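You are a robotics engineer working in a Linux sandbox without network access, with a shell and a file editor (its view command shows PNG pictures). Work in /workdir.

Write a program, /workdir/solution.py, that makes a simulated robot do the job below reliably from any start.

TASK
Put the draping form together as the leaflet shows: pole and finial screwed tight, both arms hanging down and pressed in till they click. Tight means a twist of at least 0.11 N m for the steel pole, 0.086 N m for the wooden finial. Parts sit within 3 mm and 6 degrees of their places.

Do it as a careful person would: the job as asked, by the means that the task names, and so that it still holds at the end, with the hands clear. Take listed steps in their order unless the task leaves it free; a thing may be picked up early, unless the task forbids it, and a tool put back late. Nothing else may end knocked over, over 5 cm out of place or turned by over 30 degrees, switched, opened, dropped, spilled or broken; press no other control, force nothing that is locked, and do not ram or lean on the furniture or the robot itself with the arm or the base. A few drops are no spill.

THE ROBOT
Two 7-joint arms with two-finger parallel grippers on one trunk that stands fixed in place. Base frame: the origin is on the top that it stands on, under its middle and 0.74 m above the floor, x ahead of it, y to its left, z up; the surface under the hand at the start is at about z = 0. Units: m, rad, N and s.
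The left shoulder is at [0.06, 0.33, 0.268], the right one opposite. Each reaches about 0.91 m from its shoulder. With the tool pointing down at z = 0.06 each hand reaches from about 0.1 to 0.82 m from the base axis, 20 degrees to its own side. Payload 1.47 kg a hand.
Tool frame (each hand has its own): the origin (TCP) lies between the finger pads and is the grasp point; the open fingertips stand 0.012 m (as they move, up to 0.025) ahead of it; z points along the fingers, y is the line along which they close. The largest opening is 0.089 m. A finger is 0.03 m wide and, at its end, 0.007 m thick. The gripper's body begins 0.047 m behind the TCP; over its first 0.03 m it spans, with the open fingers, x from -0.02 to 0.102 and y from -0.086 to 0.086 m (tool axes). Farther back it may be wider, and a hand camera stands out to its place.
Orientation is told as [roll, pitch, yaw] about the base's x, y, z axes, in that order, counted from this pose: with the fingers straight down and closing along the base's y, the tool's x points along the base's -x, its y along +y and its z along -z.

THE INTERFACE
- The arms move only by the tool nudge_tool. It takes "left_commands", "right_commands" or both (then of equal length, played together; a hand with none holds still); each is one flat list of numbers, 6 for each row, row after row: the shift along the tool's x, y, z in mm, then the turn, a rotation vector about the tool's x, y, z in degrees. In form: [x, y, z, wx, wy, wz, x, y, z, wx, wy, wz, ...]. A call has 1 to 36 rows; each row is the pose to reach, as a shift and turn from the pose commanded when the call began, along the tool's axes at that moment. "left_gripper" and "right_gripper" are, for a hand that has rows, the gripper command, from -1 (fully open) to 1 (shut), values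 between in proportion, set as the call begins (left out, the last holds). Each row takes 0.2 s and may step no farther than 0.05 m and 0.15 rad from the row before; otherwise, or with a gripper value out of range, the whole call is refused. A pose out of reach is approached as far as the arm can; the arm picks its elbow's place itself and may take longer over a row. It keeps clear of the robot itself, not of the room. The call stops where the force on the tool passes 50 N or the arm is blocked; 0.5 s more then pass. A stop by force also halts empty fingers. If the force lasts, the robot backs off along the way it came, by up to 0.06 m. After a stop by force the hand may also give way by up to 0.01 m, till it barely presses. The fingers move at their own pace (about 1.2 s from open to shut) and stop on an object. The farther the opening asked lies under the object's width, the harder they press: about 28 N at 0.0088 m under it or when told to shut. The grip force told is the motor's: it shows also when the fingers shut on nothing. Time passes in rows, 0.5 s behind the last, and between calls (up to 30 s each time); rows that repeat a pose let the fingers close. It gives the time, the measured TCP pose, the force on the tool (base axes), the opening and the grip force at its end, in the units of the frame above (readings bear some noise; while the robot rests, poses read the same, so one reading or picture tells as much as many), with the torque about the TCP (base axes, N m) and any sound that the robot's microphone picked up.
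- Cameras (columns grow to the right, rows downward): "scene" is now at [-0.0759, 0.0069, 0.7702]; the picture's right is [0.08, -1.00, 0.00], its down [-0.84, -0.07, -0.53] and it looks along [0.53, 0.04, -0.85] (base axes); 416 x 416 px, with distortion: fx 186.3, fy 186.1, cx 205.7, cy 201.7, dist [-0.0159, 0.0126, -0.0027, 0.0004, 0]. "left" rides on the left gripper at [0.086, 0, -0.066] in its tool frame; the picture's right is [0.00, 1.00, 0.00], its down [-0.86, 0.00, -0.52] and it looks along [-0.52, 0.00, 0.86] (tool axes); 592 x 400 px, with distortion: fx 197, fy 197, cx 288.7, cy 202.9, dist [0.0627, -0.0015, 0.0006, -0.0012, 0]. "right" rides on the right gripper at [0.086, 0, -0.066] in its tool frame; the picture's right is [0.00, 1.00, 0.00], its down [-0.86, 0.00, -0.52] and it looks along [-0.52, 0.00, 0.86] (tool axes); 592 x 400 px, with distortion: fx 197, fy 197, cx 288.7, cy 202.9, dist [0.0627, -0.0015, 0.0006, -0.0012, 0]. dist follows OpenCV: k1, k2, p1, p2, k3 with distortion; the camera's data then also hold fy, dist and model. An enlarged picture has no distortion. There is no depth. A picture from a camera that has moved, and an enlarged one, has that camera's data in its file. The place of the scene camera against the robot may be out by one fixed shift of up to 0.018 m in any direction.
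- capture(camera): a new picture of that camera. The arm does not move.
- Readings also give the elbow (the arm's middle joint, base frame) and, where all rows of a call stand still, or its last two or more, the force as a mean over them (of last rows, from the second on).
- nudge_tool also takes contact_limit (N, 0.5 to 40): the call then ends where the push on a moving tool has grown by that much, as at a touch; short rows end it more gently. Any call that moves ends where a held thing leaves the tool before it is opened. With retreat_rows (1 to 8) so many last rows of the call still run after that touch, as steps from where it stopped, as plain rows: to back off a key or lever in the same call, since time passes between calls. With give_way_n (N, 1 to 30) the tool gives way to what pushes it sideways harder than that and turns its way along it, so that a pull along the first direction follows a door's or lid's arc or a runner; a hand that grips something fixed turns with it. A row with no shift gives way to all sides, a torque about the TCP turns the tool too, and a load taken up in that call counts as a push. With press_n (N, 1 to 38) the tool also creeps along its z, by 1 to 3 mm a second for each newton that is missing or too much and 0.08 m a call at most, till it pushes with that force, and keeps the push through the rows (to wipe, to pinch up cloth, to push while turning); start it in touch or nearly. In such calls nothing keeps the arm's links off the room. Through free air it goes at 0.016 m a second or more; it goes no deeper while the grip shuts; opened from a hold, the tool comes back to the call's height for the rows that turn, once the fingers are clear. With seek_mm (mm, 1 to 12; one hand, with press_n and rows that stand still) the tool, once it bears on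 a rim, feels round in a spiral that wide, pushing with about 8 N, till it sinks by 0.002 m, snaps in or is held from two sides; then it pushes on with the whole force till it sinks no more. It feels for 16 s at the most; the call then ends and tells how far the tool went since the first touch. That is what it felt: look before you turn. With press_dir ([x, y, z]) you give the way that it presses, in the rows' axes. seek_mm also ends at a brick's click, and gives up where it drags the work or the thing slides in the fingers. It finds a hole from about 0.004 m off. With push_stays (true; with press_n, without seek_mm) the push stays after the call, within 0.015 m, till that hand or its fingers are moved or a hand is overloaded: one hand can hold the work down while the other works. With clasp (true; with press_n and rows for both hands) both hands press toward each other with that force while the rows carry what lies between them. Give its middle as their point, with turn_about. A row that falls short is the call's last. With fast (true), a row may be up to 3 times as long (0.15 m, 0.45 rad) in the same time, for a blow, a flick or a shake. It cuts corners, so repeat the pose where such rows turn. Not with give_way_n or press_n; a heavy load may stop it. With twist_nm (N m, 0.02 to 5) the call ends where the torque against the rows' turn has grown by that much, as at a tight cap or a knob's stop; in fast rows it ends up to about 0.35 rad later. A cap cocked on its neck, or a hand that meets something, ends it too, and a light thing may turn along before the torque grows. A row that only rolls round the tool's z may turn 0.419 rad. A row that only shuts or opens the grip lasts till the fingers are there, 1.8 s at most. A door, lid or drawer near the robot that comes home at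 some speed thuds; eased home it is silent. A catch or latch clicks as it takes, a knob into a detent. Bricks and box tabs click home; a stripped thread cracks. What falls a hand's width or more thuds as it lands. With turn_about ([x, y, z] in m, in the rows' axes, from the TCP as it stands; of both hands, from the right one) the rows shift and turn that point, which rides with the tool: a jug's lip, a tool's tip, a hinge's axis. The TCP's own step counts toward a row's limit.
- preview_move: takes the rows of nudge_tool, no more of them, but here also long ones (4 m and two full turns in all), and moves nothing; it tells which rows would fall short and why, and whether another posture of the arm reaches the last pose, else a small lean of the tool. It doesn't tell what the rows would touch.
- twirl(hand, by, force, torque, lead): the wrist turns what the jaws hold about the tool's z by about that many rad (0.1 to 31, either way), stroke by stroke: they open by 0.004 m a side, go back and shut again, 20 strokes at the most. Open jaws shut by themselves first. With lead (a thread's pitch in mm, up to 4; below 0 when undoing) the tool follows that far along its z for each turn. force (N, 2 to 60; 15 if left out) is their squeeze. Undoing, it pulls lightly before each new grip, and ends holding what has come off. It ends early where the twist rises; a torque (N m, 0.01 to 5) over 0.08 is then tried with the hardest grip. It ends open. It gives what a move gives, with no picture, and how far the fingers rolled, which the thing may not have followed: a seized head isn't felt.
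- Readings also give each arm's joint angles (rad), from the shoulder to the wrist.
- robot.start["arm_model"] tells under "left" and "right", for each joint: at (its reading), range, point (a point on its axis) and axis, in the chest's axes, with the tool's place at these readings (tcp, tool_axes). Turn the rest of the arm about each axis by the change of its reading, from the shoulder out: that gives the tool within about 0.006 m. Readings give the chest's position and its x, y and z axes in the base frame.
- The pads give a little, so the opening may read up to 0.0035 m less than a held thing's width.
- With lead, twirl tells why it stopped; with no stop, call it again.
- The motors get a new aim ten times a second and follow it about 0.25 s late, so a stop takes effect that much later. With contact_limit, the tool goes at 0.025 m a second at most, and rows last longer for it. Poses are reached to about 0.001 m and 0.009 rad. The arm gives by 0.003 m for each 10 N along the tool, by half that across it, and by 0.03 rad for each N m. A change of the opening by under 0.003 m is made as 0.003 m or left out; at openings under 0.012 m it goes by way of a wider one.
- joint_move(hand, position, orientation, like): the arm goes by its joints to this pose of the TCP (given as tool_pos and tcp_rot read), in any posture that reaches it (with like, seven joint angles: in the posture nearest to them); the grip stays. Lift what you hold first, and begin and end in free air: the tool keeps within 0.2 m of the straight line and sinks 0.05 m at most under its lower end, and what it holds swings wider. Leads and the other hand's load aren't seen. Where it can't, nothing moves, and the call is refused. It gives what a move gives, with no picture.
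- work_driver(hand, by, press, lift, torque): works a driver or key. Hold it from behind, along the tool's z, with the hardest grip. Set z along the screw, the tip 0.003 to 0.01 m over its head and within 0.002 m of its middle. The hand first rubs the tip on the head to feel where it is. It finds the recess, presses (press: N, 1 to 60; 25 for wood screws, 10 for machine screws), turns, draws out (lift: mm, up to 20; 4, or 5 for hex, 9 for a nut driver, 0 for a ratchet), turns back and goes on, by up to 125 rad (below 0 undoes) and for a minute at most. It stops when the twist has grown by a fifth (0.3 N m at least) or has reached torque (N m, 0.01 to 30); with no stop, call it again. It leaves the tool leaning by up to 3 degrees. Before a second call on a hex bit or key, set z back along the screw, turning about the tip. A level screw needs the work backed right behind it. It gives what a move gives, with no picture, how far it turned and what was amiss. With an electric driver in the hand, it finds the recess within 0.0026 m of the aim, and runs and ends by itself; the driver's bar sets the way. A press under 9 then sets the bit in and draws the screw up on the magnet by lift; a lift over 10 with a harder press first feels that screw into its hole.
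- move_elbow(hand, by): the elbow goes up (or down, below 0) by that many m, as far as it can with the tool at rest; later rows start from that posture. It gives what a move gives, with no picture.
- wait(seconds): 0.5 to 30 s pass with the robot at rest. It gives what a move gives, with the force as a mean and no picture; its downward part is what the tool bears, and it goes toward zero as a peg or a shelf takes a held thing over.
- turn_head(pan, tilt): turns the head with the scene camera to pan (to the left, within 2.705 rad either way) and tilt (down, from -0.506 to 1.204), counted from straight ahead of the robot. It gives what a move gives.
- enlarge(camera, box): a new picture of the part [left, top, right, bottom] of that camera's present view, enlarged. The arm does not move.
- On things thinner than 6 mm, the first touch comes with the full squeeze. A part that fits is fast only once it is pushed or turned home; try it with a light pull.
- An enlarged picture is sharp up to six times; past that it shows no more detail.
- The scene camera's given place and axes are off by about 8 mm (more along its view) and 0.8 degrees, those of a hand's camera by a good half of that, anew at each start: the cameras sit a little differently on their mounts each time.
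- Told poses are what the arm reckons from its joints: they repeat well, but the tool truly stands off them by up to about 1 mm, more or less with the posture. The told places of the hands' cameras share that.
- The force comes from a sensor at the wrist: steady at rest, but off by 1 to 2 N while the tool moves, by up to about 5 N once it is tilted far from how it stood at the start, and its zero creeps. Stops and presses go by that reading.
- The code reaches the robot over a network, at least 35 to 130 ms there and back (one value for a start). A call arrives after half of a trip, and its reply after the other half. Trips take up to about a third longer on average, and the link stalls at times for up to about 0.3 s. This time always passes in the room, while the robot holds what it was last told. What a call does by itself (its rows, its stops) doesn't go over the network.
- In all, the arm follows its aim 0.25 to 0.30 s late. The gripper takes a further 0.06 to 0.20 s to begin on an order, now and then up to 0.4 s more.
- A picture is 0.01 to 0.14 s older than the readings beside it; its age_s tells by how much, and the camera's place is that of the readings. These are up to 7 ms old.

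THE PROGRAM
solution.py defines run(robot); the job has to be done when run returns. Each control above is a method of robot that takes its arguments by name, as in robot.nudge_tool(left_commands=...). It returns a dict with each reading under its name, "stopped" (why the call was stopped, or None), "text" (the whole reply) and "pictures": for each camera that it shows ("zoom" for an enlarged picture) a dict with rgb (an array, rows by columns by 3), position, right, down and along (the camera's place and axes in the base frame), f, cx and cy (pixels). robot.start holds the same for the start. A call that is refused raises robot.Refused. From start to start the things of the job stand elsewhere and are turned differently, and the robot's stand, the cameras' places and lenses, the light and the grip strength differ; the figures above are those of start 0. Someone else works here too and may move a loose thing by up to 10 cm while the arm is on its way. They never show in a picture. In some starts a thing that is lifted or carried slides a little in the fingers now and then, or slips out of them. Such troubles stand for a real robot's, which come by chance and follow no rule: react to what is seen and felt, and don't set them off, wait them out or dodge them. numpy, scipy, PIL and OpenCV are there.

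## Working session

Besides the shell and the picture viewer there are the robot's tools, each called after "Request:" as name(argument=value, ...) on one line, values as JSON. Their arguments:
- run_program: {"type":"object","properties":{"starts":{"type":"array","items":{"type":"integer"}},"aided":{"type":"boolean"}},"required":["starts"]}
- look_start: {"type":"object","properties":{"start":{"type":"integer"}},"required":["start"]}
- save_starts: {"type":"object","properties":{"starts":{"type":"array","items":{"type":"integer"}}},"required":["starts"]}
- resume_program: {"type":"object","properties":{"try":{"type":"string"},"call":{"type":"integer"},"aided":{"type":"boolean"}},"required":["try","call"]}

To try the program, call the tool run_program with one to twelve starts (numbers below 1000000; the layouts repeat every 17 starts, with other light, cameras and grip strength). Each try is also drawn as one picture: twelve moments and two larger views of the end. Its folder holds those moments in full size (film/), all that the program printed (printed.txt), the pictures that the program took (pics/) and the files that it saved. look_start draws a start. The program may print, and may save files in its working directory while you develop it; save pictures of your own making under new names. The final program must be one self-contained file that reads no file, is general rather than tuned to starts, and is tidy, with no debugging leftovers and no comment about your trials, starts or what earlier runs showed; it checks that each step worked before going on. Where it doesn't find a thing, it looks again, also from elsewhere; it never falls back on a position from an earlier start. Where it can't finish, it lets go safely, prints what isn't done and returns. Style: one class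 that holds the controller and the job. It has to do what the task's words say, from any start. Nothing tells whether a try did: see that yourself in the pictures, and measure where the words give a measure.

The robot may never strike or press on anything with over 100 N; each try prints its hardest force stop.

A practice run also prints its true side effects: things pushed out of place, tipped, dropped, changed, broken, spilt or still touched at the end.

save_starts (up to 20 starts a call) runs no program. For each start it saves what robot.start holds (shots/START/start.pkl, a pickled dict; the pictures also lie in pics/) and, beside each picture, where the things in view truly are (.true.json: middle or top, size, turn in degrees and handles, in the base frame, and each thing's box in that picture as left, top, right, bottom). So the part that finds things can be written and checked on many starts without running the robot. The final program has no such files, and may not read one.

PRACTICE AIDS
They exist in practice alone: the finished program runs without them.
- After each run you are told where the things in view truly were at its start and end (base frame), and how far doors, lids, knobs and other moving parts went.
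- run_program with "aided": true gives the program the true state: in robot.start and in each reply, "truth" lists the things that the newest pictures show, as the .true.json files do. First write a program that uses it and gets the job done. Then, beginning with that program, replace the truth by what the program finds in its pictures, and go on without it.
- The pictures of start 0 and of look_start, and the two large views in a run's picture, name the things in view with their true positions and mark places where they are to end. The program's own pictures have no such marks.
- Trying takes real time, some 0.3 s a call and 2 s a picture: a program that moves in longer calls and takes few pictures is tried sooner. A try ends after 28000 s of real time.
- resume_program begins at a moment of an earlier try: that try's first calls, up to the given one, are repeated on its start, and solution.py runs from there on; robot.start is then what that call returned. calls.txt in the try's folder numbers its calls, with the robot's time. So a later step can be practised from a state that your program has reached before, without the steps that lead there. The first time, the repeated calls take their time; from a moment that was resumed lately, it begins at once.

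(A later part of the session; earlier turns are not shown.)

```bash
cd /workdir; cat src/40_handling.py
```

```text
    # ---- Taking and setting down ----

    def holder(self, name):
        return next((hand for hand in HANDS if self.held[hand] and self.held[hand][0] == name), None)

    def park(self, hand, avoid=None):
        """Takes a hand up to its own side, clear of any balls to avoid; a load is kept as level as it is."""
        spots = np.array([(.2, .56, .5), (.27, .5, .5), (.33, .42, .52), (.3, .33, .56), (.05, .64, .5), (-.12, .6, .5)])
        spots[:, 1] *= np.sign(self.arms[hand].points[0, 1])
        situation = self.situation(hand)
        if avoid is not None:
            situation.other = np.vstack([situation.other[0], avoid[0]]), np.r_[situation.other[1], avoid[1] + 0.01]
        if (np.linalg.norm(self.tool(hand)[:3, 3] - spots, axis=1).min() > 0.01
                or self.room(situation, self.joints(hand)[None])[0] < -0.005):
            attitude = shift(-self.tool(hand)[:3, 3]) @ self.tool(hand) if self.held[hand] else FINGERS_DOWN
            tracks = [[shift(spot) @ turn(Z * angle) @ attitude] for spot in spots for angle in AROUND[::3]]
            if self.go_to_best(hand, tracks, [situation], np.repeat(np.arange(len(spots)), 8)) is None and avoid is not None:
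                self.park(hand)

    def descents(self, hand, tools, top, touching, **changes):
        """Tracks that come straight down to these tool poses from a height, and their situations."""
        heights = np.linspace(top, 0, int(top / 0.05) + 2)
        close = self.situation(hand, touching=(*touching, 'table'), **changes)
        return (np.array([[shift(0, 0, height) @ tool for height in heights] for tool in tools]),
                [self.situation(hand, **changes)] + [close] * (len(heights) - 1))

    def pick_plan(self, hand, name, grip, **changes):
        return self.descents(hand, self.things[name] @ grip.tools, 0.075, [name], opening=grip.width + PLAY, load=None, **changes)

    def pick_options(self, name, grips, **changes):
        """The hands and grips that can take a thing, each with its cost, the cheapest first."""
        options = [(grip.penalty + self.rate(hand, *self.pick_plan(hand, name, grip, other=None, **changes))[1].min(), hand, grip)
                   for hand in HANDS for grip in grips]
        return sorted((option for option in options if np.isfinite(option[0])), key=lambda option: option[0])

    def seat(self, name):
        """Where a part of the stack belongs."""
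        base, height, _ = SEATS[name]
        return self.things[base] @ shift(0, 0, height)

    def seat_plan(self, hand, name, hold, turns=AROUND, **changes):
        """Tracks that lower a part, held at the pose hold in the tool frame, onto its seat."""
        tools = [self.seat(name) @ turn(Z * angle) @ inverse(hold) for angle in turns]
        top = SEATS[name][2] + (0.09 if name == 'cage' else 0.035)
        return self.descents(hand, tools, top, self.form, load=(name, hold), things={name: None}, **changes)

    def choose_grip(self, name, grips, onward):
        """The hand and the grip that can best take a thing and go on by the plan that onward makes for them, or None."""
        best, choice = np.inf, None
        for cost, hand, grip in self.pick_options(name, grips)[:12]:
            if cost < best - 0.5:
                cost += self.rate(hand, *onward(hand, inverse(grip.tools[0]), opening=grip.width + PLAY, other=None))[1].min()
                self.note('  option', name, hand, cost)
                if cost < best:
                    best, choice = cost, (hand, grip)
        return choice

    def grasp(self, hand, name, grip):
        """Shuts the fingers on a thing, after a last look at it."""
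        self.set_opening(hand, grip.width + PLAY)
        index = self.approach(hand, *self.pick_plan(hand, name, grip))
        if index is None:
            raise Setback(f'the {name} is out of reach')
        views = []
        for height in (0.075, 0.035):
            self.glide(hand, shift(0, 0, height) @ self.things[name] @ grip.tools[index], rest=1)
            views.append(self.zoom(hand, place(self.things[name], self.kind(name).points), 0.014))
            if not self.refit(name, views):
                raise Setback(f'the {name} is not where it was')
        goal = self.things[name] @ grip.tools[index]
        self.glide(hand, shift(0, 0, 0.03) @ goal)
        self.glide(hand, goal, step=0.005, rest=1, contact_limit=5)
        if self.tool(hand)[2, 3] > goal[2, 3] + 0.002:
            raise Setback(f'the fingers met something on their way to the {name}')
        self.steer(hand, (0, 0, 0), goal[:3, 3], 0.8 * MM)
        self.set_opening(hand, 0)
        self.note('closed', name, self.opening(hand), self.now[hand + '_finger_force'], self.force(hand), (inverse(goal) @ self.tool(hand))[:3, 3] / MM)
        if abs(self.opening(hand) - grip.width) > 0.006:
            raise Setback(f'the fingers did not close on the {name} as they should')
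        self.held[hand], self.things[name] = (name, inverse(self.tool(hand)) @ self.things[name]), None

    def take(self, hand, name, grip):
        self.grasp(hand, name, grip)
        self.slide(hand, 0.075 * Z, step=0.01, rest=1)
        self.look_at_load(hand)

    def refit(self, name, views):
        """Corrects a thing's pose by close pictures; tells whether they show it there."""
        spread = {'finial': (5, 5, 1, 3, 3, 8), 'pole': (5, 5, 1, 0, 0, 2)}.get(
            name, (5, 5, .2, 0, 0, 4 * (self.kind(name).period > 0)))
        pose = self.things[name]
        guess = self.polish(views, self.loose_guess(name, pose) if name.startswith('arm') else self.guess(name, pose, spread))
        self.note('close look', name, guess.score, guess.worst, guess.count, (guess.pose - self.things[name])[:3, 3] / MM)
        if guess.worst > 0.42:
            self.things[name] = guess.pose
        return guess.worst > 0.42

    def load_pose(self, hand):
        return self.tool(hand) @ self.held[hand][1]

    def load_guess(self, hand, hold=None):
        """A guess for a load; it is free in the ways in which it can shift between the pads."""
        name, hold = self.held[hand][0], self.held[hand][1] if hold is None else hold
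        if name.startswith('arm'):
            along = place(inverse(hold @ LIMB), (0, 0, .012))[2]
            return self.guess(name, hold, (1.5, 1, 1.5, 1.5, 1.5, 5), hand=hand, pivot=hold @ LIMB @ shift(0, 0, along))
        if name == 'finial':
            return self.guess(name, hold, (1.5, .5, 1.5, 5, 2, 0), hand=hand, pivot=frame(place(hold, .023 * Z), hold[:3, 2], Y))
        return self.guess(name, hold, (2, .7, 2, .5, 2, .5), hand=hand, pivot=shift(0, 0, .012))

    def slips(self, hand, slides, swings):
        """Guesses for a load that has slid down by these ways and swung between the pads by these angles."""
        name, hold = self.held[hand]
        pivot, down = self.load_guess(hand).pivot, unit(-self.tool(hand)[2, :3] * (1, 0, 1))
        swivels = [0 * X]
        if name == 'finial':
            swivels += [-12 * X, 12 * X]
        elif name.startswith('arm') and np.linalg.norm(hold[:3, 3]) > 0.04:
            swivels += [-30 * Z, -15 * Z, 15 * Z, 30 * Z]
        axis = Y @ pivot[:3, :3]
        return [self.load_guess(hand, shift(down * slide) @ pivot @ turn(axis * swing * DEG) @ turn(swivel * DEG)
                                @ inverse(pivot) @ hold) for slide in slides for swing in swings for swivel in swivels]

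    def look_at_load(self, hand):
        """Measures how the load sits in the fingers; it may have slid or swung between them."""
        name, hold = self.held[hand]
        kind = self.kind(name)
        load = self.best_fit([self.zoom(hand, place(self.load_pose(hand), kind.points), 0.014)], self.slips(hand, (0, .004), [0]))
        if load.score < 0.5:
            wide = self.zoom(hand, place(self.load_pose(hand), kind.points), 0.014 + 0.5 * kind.radius)
            rival = self.best_fit([wide], self.slips(hand, (0, .008), range(-48, 49, 8 if kind.radius > 0.04 else 16)))
            self.fit([self.zoom(hand, place(self.tool(hand) @ rival.pose, kind.points), 0.014)], [rival])
            load = rival if rival.score > load.score + 0.08 else load
        self.note('load', name, load.score, load.count, (load.pose - hold)[:3, 3] / MM, rotation_vector(load.pose @ inverse(hold)) / DEG)
        if load.score < 0.3:
            raise Setback(f'the {name} cannot be seen in the fingers')
        self.held[hand] = name, load.pose

    def form_guess(self, spread):
        """All that is put together so far, as one thing to be fitted."""
        return self.joint_guess({name: self.things[name] for name in self.form}, spread)

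    def move_form(self, foot):
        change = foot @ inverse(self.things['foot'])
        self.things.update({name: change @ self.things[name] for name in self.form})

    def form_points(self):
        return np.concatenate([place(self.things[name], self.kind(name).points) for name in self.form])

    def look_at_form(self, hand):
        form = self.form_guess((4, 4, .2, 0, 0, 0))
        self.fit([self.zoom(hand, self.form_points())], [form], (30, 20, 14, 8, 4, 2.5))
        self.note('form', form.score, form.count, (form.pose - self.things['foot'])[:3, 3] / MM)
        if form.score < 0.4:
            raise Setback('the form is not where it was')
        self.move_form(form.pose)

    def line_up(self, hand, views):
        """Measures the load and what it goes on in the same pictures."""
        name, hold = self.held[hand]
        on_torso = 'torso' in self.form
        load = self.load_guess(hand)
        base = self.upper_guess((2, 2, .5, .3, .3, 3)) if on_torso else self.form_guess((1.5, 1.5, .3, 0, 0, 0))
        self.fit(views, [load, base], (20, 14, 8, 4, 2.5))
        self.note('line up', name, load.score, load.count, (load.pose - hold)[:3, 3] / MM, base.score, base.count, (base.pose - self.things[base.names[0]])[:3, 3] / MM)
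        if min(base.score, load.score) < 0.3:
            raise Setback(f'the {name} cannot be lined up with the form')
        self.held[hand] = name, load.pose
        (self.move_upper if on_torso else self.move_form)(base.pose)

    def gap(self, hand):
        """How high the load is over its seat."""
        return self.load_pose(hand)[2, 3] - self.seat(self.held[hand][0])[2, 3]

    def mouth(self, hand):
        """The point of the load that meets the pole or the stud first, in the load's own frame."""
        return Z * (0.062 if self.held[hand][0] == 'cage' else 0)

    def upright(self, hand, spot):
        """The tool's pose that has the load standing upright at a spot."""
        return frame(spot, Z, self.load_pose(hand)[:3, 1]) @ inverse(self.held[hand][1])

    def hover(self, hand, height, aside=np.zeros(3)):
        """Brings the load upright over its seat, at this height."""
        name, hold = self.held[hand]
        target = place(self.seat(name), height * Z) + aside
        self.glide(hand, self.upright(hand, target), step=0.01, rest=1)
        self.steer(hand, place(hold, self.mouth(hand)), target + self.mouth(hand))

    def lower(self, hand, height, aside):
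        """Lowers the load along its seat's axis to this height over the seat; tells whether it was held up."""
        name, mouth = self.held[hand][0], self.mouth(hand)
        way = place(self.seat(name), mouth + height * Z) + aside - place(self.load_pose(hand), mouth)
        way[:2] *= 0.7
        stopped = self.slide(hand, way, step=0.003, rest=2, contact_limit=7)['stopped']
        return bool(stopped) or self.gap(hand) > height + 0.0015

    def feel_down(self, hand, low, play):
        """Lowers the load to within the play of a height. It eases away from what presses on it sideways,
        and where it is held up it tries a little to each side."""
        unloaded, aside, centre, misses = self.force(hand), np.zeros(3), np.zeros(3), 0
        phase, deepest = self.random.uniform(0, 2 * np.pi), self.gap(hand)
        for _ in range(30):
            height = max(self.gap(hand) - 0.02, low)
            held_up = self.lower(hand, height, aside)
            push = (self.force(hand) - unloaded) * (1, 1, 0)
            self.note('lowered', self.held[hand][0], held_up, self.gap(hand) / MM, self.force(hand) - unloaded, aside[:2] / MM, (self.load_pose(hand) - self.seat(self.held[hand][0]))[:2, 3] / MM)
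            if self.gap(hand) < low + play and (held_up or height == low):
                return
            if self.gap(hand) < deepest - 0.004:
                deepest, centre, misses = self.gap(hand), aside, 0
            if np.linalg.norm(push) > 1.5:
                aside = aside + unit(push) * (0.3 + 0.15 * np.linalg.norm(push)) * MM
            elif held_up and misses < 6:
                aside, misses = centre + 2.2 * MM * heading(phase + AROUND[[0, 12, 4, 16, 8, 20]][misses]), misses + 1
                self.slide(hand, 2 * MM * Z)
                self.hover(hand, self.gap(hand), aside)
            elif held_up:
                break
        raise Setback(f'the {self.held[hand][0]} did not go down on to its seat')

    def let_go(self, hand, rise):
        name = self.held[hand][0]
        self.things[name], self.held[hand] = self.load_pose(hand), None
        self.set_opening(hand, self.opening(hand) + PLAY + 0.002)
        self.slide(hand, rise * Z, rest=1)

    def resting(self, name, pose, spot):
        """The thing turned as in this pose, lying on the table with its middle over a spot."""
        kind = self.kind(name)
        return shift(*(spot[:2] - place(pose, kind.middle)[:2]), -place(pose, kind.points)[:, 2].min()) @ pose

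    def fallen(self, name, pose):
        """Where to look first for a thing that was lost at this pose."""
        kind = self.kind(name)
        rest = max(kind.rests, key=lambda rest: rest[2, :3] @ pose[2, :3])
        return self.resting(name, turn(Z * (bearing(pose[:3, 0]) - bearing(rest[:3, 0]))) @ rest, place(pose, kind.middle))

    def free_spots(self, name, start, count=6):
        """Places on the table with much room round them, also once the form stands; the nearer to the start the better."""
        spots = np.array([(x, y, 0.02) for x in np.arange(.18, .62, .03) for y in np.arange(-.42, .43, .03)])
        scenery = self.scenery({name: None, 'outline': self.things['foot']})
        tall = self.distances(spots + 0.12 * Z, scenery)[:, scenery.names != 'table'].min(axis=1)
        low = self.distances(spots, scenery)[:, scenery.names != 'table'].min(axis=1)
        bases = np.min([np.linalg.norm((spots - arm.points[0])[:, :2], axis=1) for arm in self.arms.values()], axis=0)
        ways = np.linalg.norm((spots - start)[:, :2], axis=1)
        merit = np.minimum(low, 0.12) + np.minimum(tall, 0.16) + np.minimum(bases, 0.3) - 0.1 * ways
        merit -= 0.5 * np.maximum(np.linalg.norm(spots - self.things['foot'][:3, 3], axis=1) - 0.27, 0)
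        merit[(low < 0.045) | (ways < 0.06) | ~self.on_table(spots, 0.14)] = -np.inf
        chosen = []
        while len(chosen) < count and np.isfinite(merit.max()):
            chosen.append(spots[merit.argmax()])
            merit[np.linalg.norm(spots - chosen[-1], axis=1) < 0.09] = -np.inf
        return chosen

    @staticmethod
    def above_table(tool, width):
        """Whether the corners of the pads stay off the table."""
        corners = [(x, y * (width / 2 + 0.007), fingertip_reach(width)) for x in (-.015, .015) for y in (-1, 1)]
        return place(tool, corners)[:, 2].min() > 1.4 * MM

    def landing_plan(self, hand, name, hold, rests, spots, **changes):
        """Tracks that set a load down on one of the spots, in one of the attitudes of rests."""
        if not self.kind(name).period:
            hold = frame(hold[:3, 3], hold[:3, 2], Y)
        rests = [rest for rest in rests if self.above_table(self.resting(name, rest, Z) @ inverse(hold), changes['opening'])]
        tools = [self.resting(name, turn(Z * angle) @ rest, spot) @ inverse(hold)
                 for rest in rests for spot in spots for angle in AROUND[::2]]
        tracks, situations = self.descents(hand, tools, 0.06, [], load=(name, hold), things={name: None}, **changes)
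        return tracks.reshape(-1, len(situations), 4, 4), situations

    def put_down(self, hand, rests):
        """Sets the load down on a free spot, in one of the attitudes of rests."""
        name, hold = self.held[hand]
        kind = self.kind(name)
        tracks, situations = self.landing_plan(hand, name, hold, rests, self.free_spots(name, self.load_pose(hand)[:3, 3]),
                                               opening=self.opening(hand) + PLAY)
        index = self.approach(hand, tracks, situations)
        if index is None:
            raise Setback(f'no place was found for the {name}')
        self.glide(hand, shift(0, 0, 0.02) @ tracks[index][-1], rest=1)
        self.look_at_load(hand)
        if self.load_pose(hand)[2, 2] > 0.9:
            self.glide(hand, self.upright(hand, self.load_pose(hand)[:3, 3]), rest=1)
        self.slide(hand, -Z * (place(self.load_pose(hand), kind.points)[:, 2].min() + 0.5 * MM),
                   step=0.003, rest=1, contact_limit=4)
        self.note('set down', name, place(self.load_pose(hand), kind.points)[:, 2].min() / MM, self.force(hand), self.load_pose(hand)[:3, 2])
        self.let_go(hand, 0.06)
        if not self.refit(name, [self.zoom(hand, place(self.things[name], kind.points), 0.014)]):
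            self.inspect(name)

    def relocate(self, name, grips, rests):
        """Moves a thing to a free spot, into one of the attitudes of rests; tells whether any of the grips allowed that."""
        spots = self.free_spots(name, self.things[name][:3, 3])
        lying = self.resting(name, self.things[name], Z)
        choice = self.choose_grip(name, [grip for grip in grips if self.above_table(lying @ grip.tools[0], grip.width)],
                                  lambda hand, hold, **changes: self.landing_plan(hand, name, hold, rests, spots, **changes))
        if choice is not None:
            self.take(choice[0], name, choice[1])
            self.put_down(choice[0], rests)
        return choice is not None

    def side_grips(self, name, leans, change=0, depth=None):
        """Grips across a part that lies on its side, for a hand that then tips it up by the change, in degrees."""
        pose, (height, width, usual) = self.things[name], TIPPING[name]
        level = shift(place(pose, height * Z)) @ turn(Z * bearing(pose[:3, 2]))
        ends_low = abs(change - angle_between(pose[:3, 2], Z) / DEG) > 15
        return [grip(0, width, usual if depth is None else depth, side * (lean + 1e-3),
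                     np.clip((abs(lean) - abs(lean - change) * ends_low) / 50, -1, 1) * 0.006, [np.pi * (side < 0)],
                     (abs(lean - change / 2) / 30 if name == 'finial' else abs(lean) / 30), at=inverse(pose) @ level)
                for lean in leans for side in (1, -1)]

    def draw_out(self, name):
        """Pinches a part above its middle, clear of what lies beside it, and draws it across the table into the open."""
        middle, scenery = place(self.things[name], self.kind(name).middle), self.scenery({name: None})
        ways = np.array([0.04 * heading(angle) for angle in AROUND])
        rooms = self.distances(middle + ways[:, None] * np.array([.25, .5, 1])[:, None], scenery)
        way = ways[rooms[..., scenery.names != 'table'].min(axis=2).sum(axis=1).argmax()]
        choice = self.choose_grip(name, self.side_grips(name, [0], depth=-0.0035), lambda hand, hold, **changes: self.descents(
            hand, [shift(way) @ self.things[name] @ inverse(hold)], 0.06, [name], load=None, **changes))
        if choice is not None:
            self.grasp(choice[0], name, choice[1])
            self.slide(choice[0], way, step=0.005, rest=1, contact_limit=8)
            self.let_go(choice[0], 0.075)
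            self.inspect(name)
        return choice is not None

    def stand_up(self, name):
        """Tips a part that lies on its side upright, in as many regrasps as that takes; tells whether it stands."""
        tilts = [angle_between(rest[:3, 2], Z) / DEG for rest in self.kind(name).rests]
        for _ in range(6):
            tilt = angle_between(self.things[name][:3, 2], Z) / DEG
            self.note('tilt', name, tilt)
            if tilt < 15 or name not in TIPPING:
                break
            goal, now = max(other for other in tilts if other < tilt - 15), min(tilts, key=lambda other: abs(other - tilt))
            if not (self.relocate(name, self.side_grips(name, range(0, 61, 10), tilt - goal), tipped(goal, -goal)[:1 + (goal > 0)])
                    or self.relocate(name, self.side_grips(name, range(-45, 46, 15)), tipped(now, -now))
                    or self.draw_out(name)):
                break
        return self.things[name][2, 2] > 0.96
```

```bash
cd /workdir; cat src/60_job.py
```

```text
    # ---- The stack ----

    def grips(self, name):
        return self.arm_grips(name) if name.startswith('arm') else GRIPS[name]

    def awkward(self, name):
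        """Whether a part could hardly be taken as it lies, once all before it are put together."""
        if name == 'finial' and self.things[name][2, 2] < 0.96:
            return True
        later = {**dict.fromkeys(ORDER[:ORDER.index(name)]), 'outline': self.things['foot']}
        return not any(cost < 5 for cost, _, _ in self.pick_options(name, self.grips(name), things=later)[:1])

    def make_room(self):
        """While the form is still low, stands the finial up and moves the parts that would later be out of reach."""
        for name in ('finial', 'plate', 'arm 1', 'arm 2'):
            if self.holder(name):
                self.put_down(self.holder(name), self.any_rest(name))
            if self.things[name] is not None and self.awkward(name):
                self.inspect(name)
                if name == 'finial':
                    self.stand_up(name)
                if (name.startswith('arm') or self.things[name][2, 2] > 0.96) and self.awkward(name):
                    self.bring_near(name)

    def bring_near(self, name):
        self.relocate(name, self.grips(name), [shift(-self.things[name][:3, 3]) @ self.things[name]])

    def any_rest(self, name):
        """All attitudes in which a load may be set down."""
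        rests = list(self.kind(name).rests)
        if name.startswith('arm'):
            return [turn(X * angle) @ rests[0] for angle in AROUND[::2]]
        return rests + [inverse(rest) for rest in rests[1:]] if name in TIPPING else rests[:1]

    def fetch(self, name):
        """Takes a part of the stack, unless a hand has it already, and carries it over its seat; gives the hand."""
        hand = self.holder(name)
        if hand is not None and self.load_pose(hand)[2, 2] < 0.9:
            self.put_down(hand, self.any_rest(name))
            hand = None
        if hand is None:
            self.inspect(name)
            if not self.stand_up(name):
                raise Setback(f'the {name} could not be stood up')
            choice = self.choose_grip(name, GRIPS[name], lambda hand, hold, **changes: self.seat_plan(
                hand, name, hold, AROUND[::2], **changes))
            if choice is None:
                self.bring_near(name)
                raise Setback(f'the {name} was out of reach')
            hand, grip = choice
            self.take(hand, name, grip)
            self.mark(name + '_taken')
        if self.approach(hand, *self.seat_plan(hand, name, self.held[hand][1])) is None:
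            raise Setback(f'the {name} cannot be brought to its seat')
        self.rest(hand)
        self.look_at_load(hand)
        return hand

    def thread_on(self, hand, play):
        """Lines the load up with its seat and lowers it; it has to come within this play of the seat."""
        name = self.held[hand][0]
        entry = SEATS[name][2]
        for height in (self.gap(hand), entry + 0.008):
            self.hover(hand, height)
            tip = place(self.seat(name), entry * Z + self.mouth(hand))
            base = place(self.things['torso'], PARTS['torso'].points) if 'torso' in self.form else self.form_points()
            self.line_up(hand, [self.zoom(hand, base), self.zoom(hand, [tip, self.load_pose(hand)[:3, 3]], 0.03)])
        self.hover(hand, entry + 0.004)
        if name == 'ring':
            self.feel_down(hand, POLE_SHOULDER + 0.008, 0.002)
            self.line_up(hand, [self.zoom(hand, self.form_points())])
            self.hover(hand, POLE_SHOULDER + 0.004)
        self.feel_down(hand, -0.002, play + 0.002)

    def settle(self, name):
        """Counts a part as being on its seat."""
        self.things[name] = frame(self.seat(name)[:3, 3], Z, self.things[name][:3, 1])
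        self.form.append(name)

    def stack(self, name):
        hand = self.fetch(name)
        self.thread_on(hand, 0.003)
        self.let_go(hand, SEATS[name][2] + 0.03 if name in ('ring', 'cage') else 0.07)
        self.settle(name)

    def true_up(self, hand):
        """Catches the thread of a load that sits askew in the fingers, and takes it anew along its axis."""
        name, hold = self.held[hand]
        if angle_between(hold[:3, 2], -Z) < 2 * DEG and abs(hold[0, 3]) < 0.002:
            return
        axis = shift(self.load_pose(hand)[:3, 3])
        for _ in range(4):
            self.glide(hand, axis @ turn(-Z * 0.2) @ inverse(axis) @ self.aims[hand])
        pose = frame(self.load_pose(hand)[:3, 3], Z, self.tool(hand)[:3, 1])
        grasp = pose @ GRIPS[name][0].tools[0]
        self.set_opening(hand, GRIPS[name][0].width + PLAY)
        self.glide(hand, grasp, step=0.005, rest=1)
        self.steer(hand, (0, 0, 0), grasp[:3, 3])
        self.held[hand] = name, inverse(self.tool(hand)) @ pose
        self.note('trued up', angle_between(hold[:3, 2], -Z) / DEG, hold[:3, 3] / MM)

    def twirl(self, hand, pitch):
        """Turns what is between the fingers on along its thread; tells whether it has become snug."""
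        reply = self.call('twirl', hand=hand, by=31, force=60, torque=0.07, lead=pitch)
        self.aims[hand] = self.tool(hand)
        self.note('twirl', bool(reply['stopped']), reply['fingers rolled'], self.gap(hand) / MM if self.held[hand] else None)
        return bool(reply['stopped'])

    def screw_down(self, hand, pitch):
        """Turns the load down its thread till it is snug, and lets go of it."""
        name = self.held[hand][0]
        self.true_up(hand)
        for _ in range(6):
            if self.twirl(hand, pitch) and self.gap(hand) < 0.0025:
                break
        else:
            self.set_opening(hand, 0)
            raise Setback(f'the {name} did not take its thread')
        self.things[name], self.held[hand] = self.load_pose(hand), None
        self.settle(name)

    def screw_pole(self):
        if 'pole' not in self.form:
            hand = self.fetch('pole')
            self.thread_on(hand, 0.007)
            self.screw_down(hand, 1.25)
            self.set_opening(hand, 0.032)
            self.slide(hand, 0.07 * Z, rest=1)
            self.look_at_form(hand)

    def tighten_pole(self):
        """Takes the pole by its collar and swings the hand round it till the twist is well over what is asked."""
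        axis = shift(self.things['pole'][:3, 3])
        swings = [axis @ turn(-Z * angle) @ inverse(axis) for angle in (0, 0.3, 0.6)]
        grasps = np.concatenate([self.things['pole'] @ grip.tools for grip in GRIPS['collar']])
        away = [unit(grasp[:3, 2] * (-1, -1, 0)) * 0.05 + 0.04 * Z for grasp in grasps]
        tracks = [[shift(back) @ grasp, shift(back / 3) @ grasp] + [swing @ grasp for swing in swings]
                  + [swings[-1] @ shift(back) @ grasp] for grasp, back in zip(grasps, away)]

        def situations(hand, **changes):
            return [self.situation(hand, .047, **changes)] + [self.situation(hand, .047, touching=self.form, **changes)] * 5

        hand = min(HANDS, key=lambda hand: self.rate(hand, tracks, situations(hand, other=None))[1].min())
        self.set_opening(hand, 0.047)
        index = self.approach(hand, tracks, situations(hand))
        if index is None:
            raise Setback('the collar of the pole is out of reach')
        self.glide(hand, tracks[index][1], rest=1)
        before = self.things['foot']
        self.look_at_form(hand)
        axis = shift(self.things['pole'][:3, 3])
        grasp = self.things['foot'] @ inverse(before) @ grasps[index]
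        self.glide(hand, grasp, step=0.005, rest=1, contact_limit=6)
        self.steer(hand, (0, 0, 0), grasp[:3, 3])
        twists, unloaded = [0.0, 0.0], self.twist_about(hand, axis[:3, 3])
        self.set_opening(hand, 0)
        while len(twists) < 17 and min(twists[-2:]) < 0.15:
            self.glide(hand, axis @ turn(-Z * 0.04) @ inverse(axis) @ self.aims[hand], rest=1)
            twists.append(self.twist_about(hand, axis[:3, 3]) - unloaded)
        self.note('collar', index, np.array(twists), self.force(hand))
        self.set_opening(hand, 0.047)
        self.slide(hand, unit(self.tool(hand)[:3, 2] * (-1, -1, 0)) * 0.05 + 0.04 * Z)
        if sorted(twists)[-2] < 0.135:
            raise Setback('the pole did not get tight')

    def twist_about(self, hand, point):
        """The torque on the tool about an upright axis through a point."""
        return (self.now[hand + '_torque'] + np.cross(self.tool(hand)[:3, 3] - point, self.force(hand)))[2]

    def hold_plan(self, hand, grips, **changes):
        """Tracks that bring the fingers straight on to the torso, and their situations."""
        torso = changes.get('things', self.things)['torso']
        tools = np.concatenate([torso @ grip.tools for grip in grips])
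        opening = (grips[0].width + PLAY) * (grips[0].width > 0)
        close = self.situation(hand, opening, None, self.form, **changes)
        return (np.array([[tool @ shift(0, 0, -back) for back in (0.075, 0.035, 0)] for tool in tools]),
                [self.situation(hand, opening, None, **changes), close, close])

    @staticmethod
    def penalties(grips):
        return np.concatenate([np.full(len(grip.tools), grip.penalty) for grip in grips])

    def spun(self, angle):
        """Where the torso and all that it carries would be after a spin about the pole."""
        change = self.things['torso'] @ turn(Z * angle) @ inverse(self.things['torso'])
        return {name: change @ self.things[name] for name in self.form[self.form.index('torso'):]}

    def upper_guess(self, spread, angle=0.0):
        """The torso and all that it carries, as one thing to be fitted."""
        return self.joint_guess(self.spun(angle), spread)

    def move_upper(self, torso):
        change = torso @ inverse(self.things['torso'])
        self.things.update({name: change @ pose for name, pose in self.spun(0).items()})

    def look_at_torso(self, hand):
        """Finds how the torso stands and how far it has spun on the pole."""
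        view = self.zoom(hand, place(self.things['torso'], PARTS['torso'].points), 0.015)
        upper = self.best_fit([view], [self.upper_guess((2, 2, .5, .4, .4, 6), angle * DEG) for angle in sorted(range(-84, 90, 12), key=abs)])
        self.note('upper', upper.score, upper.count, (upper.pose - self.things['torso'])[:3, 3] / MM, rotation_vector(upper.pose @ inverse(self.things['torso'])) / DEG)
        if upper.score < 0.35:
            raise Setback('the torso is not where it was')
        self.move_upper(upper.pose)

    def hold_torso(self, hand):
        """Takes the torso by the neck, with the jaws closing along the line of the shoulders."""
        grips = GRIPS['neck']
        self.set_opening(hand, grips[0].width + PLAY)
        tracks, situations = self.hold_plan(hand, grips)
        index = self.go_to_best(hand, tracks, situations, self.penalties(grips))
        if index is None:
            raise Setback('the torso cannot be held')
        grasp = inverse(self.things['torso']) @ tracks[index][-1]
        self.glide(hand, tracks[index][0], rest=1)
        self.look_at_torso(hand)
        goal = self.things['torso'] @ grasp
        if angle_between(goal[:3, 1], tracks[index][-1][:3, 1]) > 15 * DEG:
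            raise Setback('the torso has spun')
        self.glide(hand, goal @ shift(0, 0, -0.04))
        reply = self.glide(hand, goal, step=0.005, rest=1, contact_limit=4)
        self.steer(hand, (0, 0, 0), goal[:3, 3])
        before = self.force(hand)
        self.set_opening(hand, 0)
        self.note('holding', index, reply['stopped'], self.opening(hand), self.force(hand) - before)

    def bar_shoulder(self, hand, drop):
        """Puts the shut fingers in the way of the torso's shoulder, so that it cannot spin on the pole
        when the other hand, having come down by the drop, turns the finial."""
        self.set_opening(hand, 0)
        tracks, situations = self.hold_plan(hand, GRIPS['stop'], other=self.swept_balls(OTHER[hand], drop))
        index = self.go_to_best(hand, tracks, situations)
        if index is None:
            raise Setback('the torso cannot be kept from spinning')
        self.glide(hand, tracks[index][1])
        reply = self.glide(hand, tracks[index][2], step=0.005, contact_limit=3)
        self.note('bar', index, reply['stopped'])

    def release_torso(self, hand):
        self.set_opening(hand, self.opening(hand) + PLAY)
        self.glide(hand, self.aims[hand] @ shift(0, 0, -0.075))

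    def swept_balls(self, hand, drop):
        """The balls of an arm whose hand spins about its axis, this far below where it is."""
        balls = self.hand_balls(0.036)[0]
        balls = np.vstack([np.c_[place(shift(0, 0, drop) @ turn(Z * angle), balls[:, :3]), balls[:, 3]] for angle in AROUND[::2]])
        return self.standing_balls(hand, balls=balls)

    def reach_finial(self, angle):
        """Puts the open fingers of a hand round the finial on the torso, with room to turn by an angle; gives the hand."""
        tools = self.things['finial'] @ GRIPS['finial'][0].tools
        tracks = np.array([[shift(0, 0, .05) @ tool] + [tool @ turn(-Z * angle * share) for share in np.linspace(0, 1, 6)]
                           + [shift(0, 0, .05) @ tool @ turn(-Z * angle)] for tool in tools])

        def situations(hand, **changes):
            close = self.situation(hand, .049, None, self.form, **changes)
            return [self.situation(hand, .049, None, **changes)] + [close] * 7

        hand = min((hand for hand in HANDS if self.held[hand] is None),
                   key=lambda hand: self.rate(hand, tracks, situations(hand, other=None))[1].min())
        self.set_opening(hand, .049)
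        index = self.approach(hand, tracks, situations(hand))
        if index is None:
            raise Setback('the finial is out of reach')
        before = self.things['finial']
        self.glide(hand, tracks[index][0], rest=1)
        self.look_at_torso(hand)
        grasp = shift((self.things['finial'] - before)[:3, 3]) @ tracks[index][1]
        self.glide(hand, grasp, step=0.005, rest=1, contact_limit=4)
        self.steer(hand, (0, 0, 0), grasp[:3, 3])
        return hand

    def leave_finial(self, hand):
        self.set_opening(hand, 0.049)
        self.slide(hand, 0.05 * Z, rest=1)
        self.look_at_torso(hand)

    def screw_finial(self):
        if 'finial' in self.form:
            hand = self.reach_finial(-1.0)
            self.bar_shoulder(OTHER[hand], 0)
            self.twirl(hand, 1.0)
        else:
            hand = self.fetch('finial')
            self.bar_shoulder(OTHER[hand], self.gap(hand))
            self.look_at_load(hand)
            self.thread_on(hand, 0.007)
            self.mark('finial_on')
            self.screw_down(hand, 1.0)
        twist = self.tighten_finial(hand)
        self.leave_finial(hand)
        self.back_off(OTHER[hand])
        if twist < 0.115:
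            raise Setback('the finial did not get tight')

    def tighten_finial(self, hand):
        """Turns the snug finial on in small steps till the twist is well over what is asked; gives the twist."""
        self.glide(hand, self.aims[hand] @ turn(-Z * 0.9), rest=1)
        twists, unloaded = [0.0, 0.0], self.now[hand + '_torque'][2]
        self.set_opening(hand, 0)
        while len(twists) < 24 and min(twists[-2:]) < 0.135:
            self.glide(hand, self.aims[hand] @ turn(Z * 0.04), rest=1)
            twists.append(self.now[hand + '_torque'][2] - unloaded)
        self.note('finial twists', np.array(twists))
        return sorted(twists)[-2]
```

```bash
cd /workdir; cat src/70_arms.py src/80_run.py
```

```text
    # ---- The arms ----

    def arm_grips(self, name):
        """Ways to pick a lying arm up from above, near its middle."""
        limb = self.things[name] @ LIMB
        return [grip(0, .023, .008, tilt, .003 * bool(tilt), [0, np.pi], abs(along + .075) * 30 + abs(tilt) / 20,
                     at=inverse(self.things[name]) @ shift(place(limb, (0, 0, along))) @ turn(Z * bearing(limb[:3, 2])))
                for along in (-.075, -.06, -.095, -.115) for tilt in (0, 20, -20)]

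    def press_plan(self, hand, socket, hold, **changes):
        """The track that brings an arm, held at the pose hold in the tool frame, into a socket, and its situations."""
        seat = changes.get('things', self.things)['torso'] @ socket
        close = self.situation(hand, .048, ('arm', hold), self.form, **changes)
        return (np.array([[seat @ shift(0, 0, -back) @ inverse(hold) for back in (0.07, 0.03, 0)]]),
                [self.situation(hand, .048, ('arm', hold), **changes), close, close])

    def plan_spin(self, presser, socket, holds, limit=np.inf):
        """The cost, the torso's spin and the index of the hold with which a hand can best press an arm in."""
        options, best = [], (limit, None, None)
        for angle in AROUND - np.pi:
            for index, (hold, penalty) in enumerate(holds):
                cost, balls = self.track_balls(presser, *self.press_plan(
                    presser, socket, hold, things=self.spun(angle), other=None), tries=8)
                options.append((cost + penalty + 0.7 * (abs(angle) > 0.01), angle, index, balls))
        for cost, angle, index, balls in sorted(options, key=lambda option: option[0])[:20]:
            if cost < best[0]:
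                plan = self.hold_plan(OTHER[presser], GRIPS['neck'], things=self.spun(angle), other=balls)
                cost += (self.rate(OTHER[presser], *plan)[1] + self.penalties(GRIPS['neck'])).min()
                best = (cost, angle, index) if cost < best[0] else best
        self.note('  spin', presser, *best)
        return best

    def plan_pressing(self, name, socket):
        """Chooses the hand that fetches an arm and then steadies the torso, the grips, and the torso's spin."""
        options, holds = self.pick_options(name, self.arm_grips(name)), [
            (inverse(grip.tools[0]), grip.penalty) for grip in GRIPS['shoulder']]
        best, choice = np.inf, None
        for giver in HANDS:
            for fetching, _, pick in [option for option in options if option[1] == giver][:1]:
                cost, angle, index = self.plan_spin(OTHER[giver], socket, holds, best - fetching)
                if angle is not None:
                    best, choice = fetching + cost, (giver, pick, GRIPS['shoulder'][index], angle)
        if choice is None:
            self.bring_near(name)
            raise Setback(f'no way was found to mount {name}')
        return choice

    def spin_torso(self, angle):
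        """Turns the torso on its pole by the finial."""
        if not angle or abs(angle) < 0.01:
            return
        hand = self.reach_finial(angle)
        self.set_opening(hand, 0)
        self.glide(hand, self.aims[hand] @ turn(-Z * angle), rest=3)
        self.note('spun', angle / DEG, self.force(hand), np.array(self.now[hand + '_torque']))
        self.things.update(self.spun(angle))
        self.leave_finial(hand)

    def hand_over(self, giver, grip):
        """Passes an arm to the other hand, which takes it by the shoulder from behind the peg."""
        taker, (name, hold) = OTHER[giver], self.held[giver]
        count = 500
        self.park(taker)
        tools = np.array([frame(spot, self.random.normal((0, -0.8 * np.sign(self.arms[giver].points[0, 1]), -0.4), 0.5), self.random.normal(size=3))
                          for spot in self.random.uniform((.25, -.35, .12), (.65, .35, .45), (count, 3))])
        grasps = tools @ hold @ grip.tools[0]
        giving = np.stack([tools, tools @ shift(0, 0, -.07)], axis=1)
        taking = np.stack([grasps @ shift(0, 0, -back) for back in (.07, .03, 0)], axis=1)
        opening = grip.width + 0.02
        postures, costs = self.rate(giver, giving, [self.situation(giver, other=None)] * 2, tries=8)
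        chosen = np.flatnonzero(np.isfinite(costs))
        costs[chosen] += self.rate(taker, taking[chosen], [self.situation(taker, opening, other=None)] * 3, tries=8)[1]
        costs += 4 * tools[:, 2, 3]
        self.note('  hand over', np.isfinite(costs).sum(), np.sort(costs)[:4])

        def situations(**changes):
            return ([self.situation(taker, opening, **changes)]
                    + [self.situation(taker, opening, touching=['hand'], **changes)] * 2)

        for index in np.argsort(costs)[:min(20, np.isfinite(costs).sum())]:
            if (np.isfinite(self.rate(taker, taking[[index]], situations(other=self.standing_balls(giver, postures[index])))[1][0])
                    and self.travel(giver, postures[index], tools[index])):
                break
        else:
            raise Setback(f'{name} cannot be handed over')
        self.rest(giver)
        self.look_at_load(giver)
        self.set_opening(taker, opening)
        grasp = self.load_pose(giver) @ grip.tools[0]
        if self.go_to_best(taker, np.array([[grasp @ shift(0, 0, -back) for back in (.07, .03, 0)]]), situations()) is None:
            raise Setback(f'{name} cannot be handed over')
        self.glide(taker, grasp @ shift(0, 0, -.04), rest=1)
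        seen = self.guess(name, self.load_pose(giver), (2, 2, 2, .5, .5, .5), pivot=self.load_pose(giver))
        self.fit([self.zoom(taker, place(self.load_pose(giver), self.kind(name).points))], [seen], (20, 14, 8, 4, 2.5))
        self.note('taker sees', seen.score, seen.count, (seen.pose - self.load_pose(giver))[:3, 3] / MM)
        grasp = seen.pose @ grip.tools[0]
        reply = self.glide(taker, grasp, step=0.005, rest=1, contact_limit=4)
        self.steer(taker, (0, 0, 0), grasp[:3, 3])
        self.set_opening(taker, 0)
        self.note('taken over', reply['stopped'], self.opening(taker), self.force(taker), self.force(giver))
        if abs(self.opening(taker) - grip.width) > 0.005:
            raise Setback(f'the fingers did not close on the shoulder of {name} as they should')
        self.held[taker], self.held[giver] = (name, inverse(self.tool(taker)) @ seen.pose), None
        self.set_opening(giver, opening)
        self.glide(giver, self.aims[giver] @ shift(0, 0, -.07), rest=1)
        load = self.load_guess(taker)
        points = place(self.load_pose(taker), self.kind(name).points)
        self.fit([self.zoom(hand, points) for hand in HANDS], [load], (20, 14, 8, 4, 2.5))
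        self.note('handed', load.score, load.count, (load.pose - self.held[taker][1])[:3, 3] / MM, rotation_vector(inverse(self.held[taker][1]) @ load.pose) / DEG)
        self.held[taker] = name, load.pose

    def present(self, hand, socket, gap, aside=(0, 0)):
        """Brings the held arm's peg on to a socket's axis, with this gap between the shoulders."""
        goal, hold = self.things['torso'] @ socket @ shift(*aside, -gap), self.held[hand][1]
        if self.glide(hand, goal @ inverse(hold), step=0.01, rest=1, contact_limit=5)['stopped']:
            raise Setback('the arm met something on its way to the socket')
        self.steer(hand, place(hold, 0.009 * Z), place(goal, 0.009 * Z), 0.3 * MM)

    def watch_socket(self, hand, socket, views):
        """Takes a hand's camera to the side of a socket, well round from earlier views; tells whether it got there."""
        seat = self.things['torso'] @ socket
        target = place(seat, -0.005 * Z)
        lookouts = self.lookouts(target, (.15, .2, .26), np.array((5, 20, 35, 50, 65, 80)) * DEG, AROUND)
        sights = (lookouts @ HAND_CAMERA)[:, :3, 2] @ seat[:3, :3]
        penalties = 12 * np.linalg.norm((lookouts @ HAND_CAMERA)[:, :3, 3] - target, axis=1) + 2 * np.abs(sights[:, 2] - 0.35)
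        for view in views:
            penalties += 6 * (unit(sights[:, :2]) @ unit(view.told[:3, 2] @ seat[:3, :2])) ** 2
        aslant = (sights[:, 2] > 0.12) & (sights[:, 2] < 0.6)
        return self.move_camera(hand, target, 0.03, lookouts[aslant], self.form, penalties[aslant])

    def joint_view(self, hand, socket):
        """The other hand's picture of a socket and of the shoulder that this hand holds to it."""
        return self.zoom(OTHER[hand], [(self.things['torso'] @ socket)[:3, 3], place(self.load_pose(hand), -0.015 * Z)], 0.022)

    def line_up_peg(self, hand, socket):
        """Measures the held arm and its socket in the same pictures, which the other hand takes from two sides."""
        name, views = self.held[hand][0], []
        for gap in (0.018, 0.014):
            if self.watch_socket(OTHER[hand], socket, views):
                if not views:
                    self.look_at_torso(OTHER[hand])
                self.present(hand, socket, gap)
                views.append(self.joint_view(hand, socket))
                load = self.guess(name, self.held[hand][1], (1.5, 1.5, 1.5, 1, 1, 1), hand, self.held[hand][1])
                upper = self.upper_guess((1.5, 1.5, 1, .3, .3, 1))
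                self.fit(views, [load, upper], (20, 14, 8, 4, 2.5))
                self.note('line up', load.score, load.count, upper.score, upper.count, place(inverse(self.things['torso'] @ socket) @ upper.pose @ socket, (0, 0, 0)) / MM, place(inverse(self.held[hand][1]) @ load.pose, (0, 0, 0)) / MM)
                if min(load.score, upper.score) < 0.35:
                    raise Setback(f'{name} cannot be lined up with its socket')
                self.move_upper(upper.pose)
                self.held[hand] = name, load.pose
        if not views:
            raise Setback(f'the socket for {name} cannot be seen')

    def enter_peg(self, hand, socket):
        """Slips the peg lightly into its socket, and sees whether it went in or pushed the torso aside."""
        for aside in np.array([(0, 0), (0, 2), (0, -2), (2, 0), (-2, 0)]) * MM:
            self.present(hand, socket, 0.013, aside)
            way = (self.things['torso'] @ socket)[:3, 2]
            self.slide(hand, 0.0095 * way, step=0.002, rest=1, contact_limit=2.5)
            guesses = [self.upper_guess((1, 1, .5, .3, .3, 1)) for _ in range(3)]
            for index, guess in enumerate(guesses):
                guess.pose = shift(0.003 * index * way) @ guess.pose
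            self.move_upper(self.best_fit([self.joint_view(hand, socket)], guesses).pose)
            self.note('entered', aside / MM, (inverse(self.things['torso'] @ socket) @ self.load_pose(hand))[:3, 3] / MM, np.array([g.score for g in guesses]), self.force(hand))
            if self.shoulder_gap(hand, socket) < 0.0068:
                return
            self.slide(hand, -0.006 * way)
        raise Setback(f'the peg of {self.held[hand][0]} did not go into its socket')

    def shoulder_gap(self, hand, socket):
        return -(inverse(self.things['torso'] @ socket) @ self.load_pose(hand))[2, 3]

    def squeeze(self, hand, seat, most):
        """Pushes along a socket's axis while the other hand pushes back, till the catch snaps; tells whether it did."""
        backer, way = OTHER[hand], seat[:3, 2]
        unloaded = {side: self.force(side) for side in HANDS}
        push = backing = 0.0
        snapped, gone = False, {side: np.zeros(3) for side in HANDS}
        pushes = []
        while not snapped and push < most and len(pushes) < 45 and not (len(pushes) > 5 and 8 < push < pushes[-5] + 1):
            steps = {hand: way * 0.9 * MM, backer: -way * np.clip(0.25 * (0.9 * push + 1.5 * (push > 2) - backing), -1, 1) * MM}
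            snapped = self.heard(self.slide_both(steps), 'snap', 'click')
            gone = {side: gone[side] + steps[side] for side in HANDS}
            push, backing = (unloaded[hand] - self.force(hand)) @ way, (self.force(backer) - unloaded[backer]) @ way
            pushes.append(push)
            self.note('  squeeze', push, backing, gone[hand] @ way / MM, gone[backer] @ way / MM, (self.force(hand) - unloaded[hand]) @ seat[:3, :3], snapped)
        for _ in range(4):
            if max(push, backing) > 2:
                self.slide_both({hand: -way * push * 0.25 * MM, backer: way * backing * 0.25 * MM})
                push, backing = (unloaded[hand] - self.force(hand)) @ way, (self.force(backer) - unloaded[backer]) @ way
                self.note('  relax', push, backing)
        return snapped

    @staticmethod
    def heard(reply, *sounds):
        return any(sound in line for line in reply['text'].splitlines() if line.startswith('heard') for sound in sounds)

    def mount_arm(self, name, socket):
        if name in self.form:
            return
        if self.holder(name) is None:
            self.inspect(name)
            self.pressing = giver, pick, _, angle = self.plan_pressing(name, socket)
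            self.spin_torso(angle)
            self.take(giver, name, pick)
        giver, _, grip, _ = self.pressing
        hand = OTHER[giver]
        if self.held[giver]:
            self.hand_over(giver, grip)
        if self.approach(hand, *self.press_plan(hand, socket, self.held[hand][1])) is None:
            self.spin_torso(self.plan_spin(hand, socket, [(self.held[hand][1], 0)])[1])
            raise Setback(f'{name} cannot be brought to its socket')
        self.rest(hand)
        self.look_at_load(hand)
        self.present(hand, socket, 0.035)
        self.line_up_peg(hand, socket)
        self.enter_peg(hand, socket)
        self.mark(name + '_offered')
        self.hold_torso(giver)
        self.press_arm(hand, socket)

    def press_arm(self, hand, socket):
        """Presses the arm in till it clicks, lets go, and sees that it hangs there."""
        name, backer = self.held[hand][0], OTHER[hand]
        snapped = self.squeeze(hand, self.things['torso'] @ socket, 39)
        self.note('pressed', snapped, self.shoulder_gap(hand, socket) / MM)
        if not snapped:
            self.slide(hand, -0.012 * (self.things['torso'] @ socket)[:3, 2], step=0.003, contact_limit=4)
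            raise Setback(f'{name} did not click')
        self.held[hand], self.things[name] = None, self.things['torso'] @ socket
        self.form.append(name)
        self.set_opening(hand, self.opening(hand) + 2 * PLAY)
        self.glide(hand, self.aims[hand] @ shift(0, 0, -.07), rest=1)
        self.release_torso(backer)
        self.look_at_torso(backer)
        arm = self.guess(name, self.things[name], (2, 2, 2, 1, 1, 2), pivot=self.things[name])
        self.fit([self.zoom(hand, place(self.things[name], self.kind(name).points))], [arm], (20, 14, 8, 4, 2.5))
        self.note('hangs', arm.score, arm.count, (inverse(self.things[name]) @ arm.pose)[:3, 3] / MM, rotation_vector(inverse(self.things[name]) @ arm.pose) / DEG)
        if arm.score < 0.3:
            self.form.remove(name)
            self.things[name] = self.fallen(name, self.things[name])
            raise Setback(f'{name} did not stay in its socket')

    # ---- The whole of it ----

    def back_off(self, hand):
        """Opens fingers that are shut on something they do not carry, and goes back to where the close work began."""
        self.aims[hand] = self.tool(hand)
        if self.held[hand] is None and self.opening(hand) > 0.003 and self.now[hand + '_finger_force'] > 5:
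            self.set_opening(hand, self.opening(hand) + PLAY)
        way = (self.berths[hand] - self.tool(hand))[:3, 3]
        if np.linalg.norm(way) > 0.003 and self.room(self.situation(hand), self.joints(hand)[None])[0] < 0:
            self.slide(hand, way, step=0.01, contact_limit=10)

    def empty_hands(self):
        for hand in HANDS:
            if self.held[hand]:
                self.put_down(hand, self.any_rest(self.held[hand][0]))

    def persist(self, label, step, attempts=6):
        """Tries a step till it works, each time after a new look round; tells whether it did."""
        for attempt in range(attempts):
            try:
                if attempt:
                    for hand in HANDS:
                        self.back_off(hand)
                if attempt in (2, 4):
                    self.empty_hands()
                if step != self.survey:
                    self.refresh()
                step()
                return True
            except Setback as setback:
                print(f'{label}: {setback}')
                self.note('SETBACK', label, setback)
                self.mark(f'setback_{self.stage}_{attempt}')
        return False

    def work(self, first=0):
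        steps = [('finding the parts', self.survey), ('making room', self.make_room),
                 ('screwing the pole on', self.screw_pole), ('tightening the pole', self.tighten_pole),
                 ('the pincushion', lambda: self.stack('ring')), ('the cage', lambda: self.stack('cage')),
                 ('making room', self.make_room), ('the torso', lambda: self.stack('torso')),
                 ('the neck plate', lambda: self.stack('plate')), ('the finial', self.screw_finial),
                 ('the first arm', lambda: self.mount_arm('arm 1', SOCKETS[0])),
                 ('the second arm', lambda: self.mount_arm('arm 2', SOCKETS[1]))]
        for index, (label, step) in list(enumerate(steps))[first:]:
            self.stage = index
            if not self.persist(label, step) and step != self.make_room:
                print('Not done: ' + ', '.join(label for label, _ in steps[index:]))
                break
            self.mark(f'step{index}')
        else:
            print('The draping form is put together.')
        self.withdraw()

    def withdraw(self):
        """Lets go of everything and takes both hands clear."""
        for action in (lambda: [self.back_off(hand) for hand in HANDS], self.empty_hands, self.empty_hands,
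                       lambda: [self.park(hand) for hand in HANDS]):
            try:
                action()
            except Setback as setback:
                print(f'withdrawing: {setback}')
```

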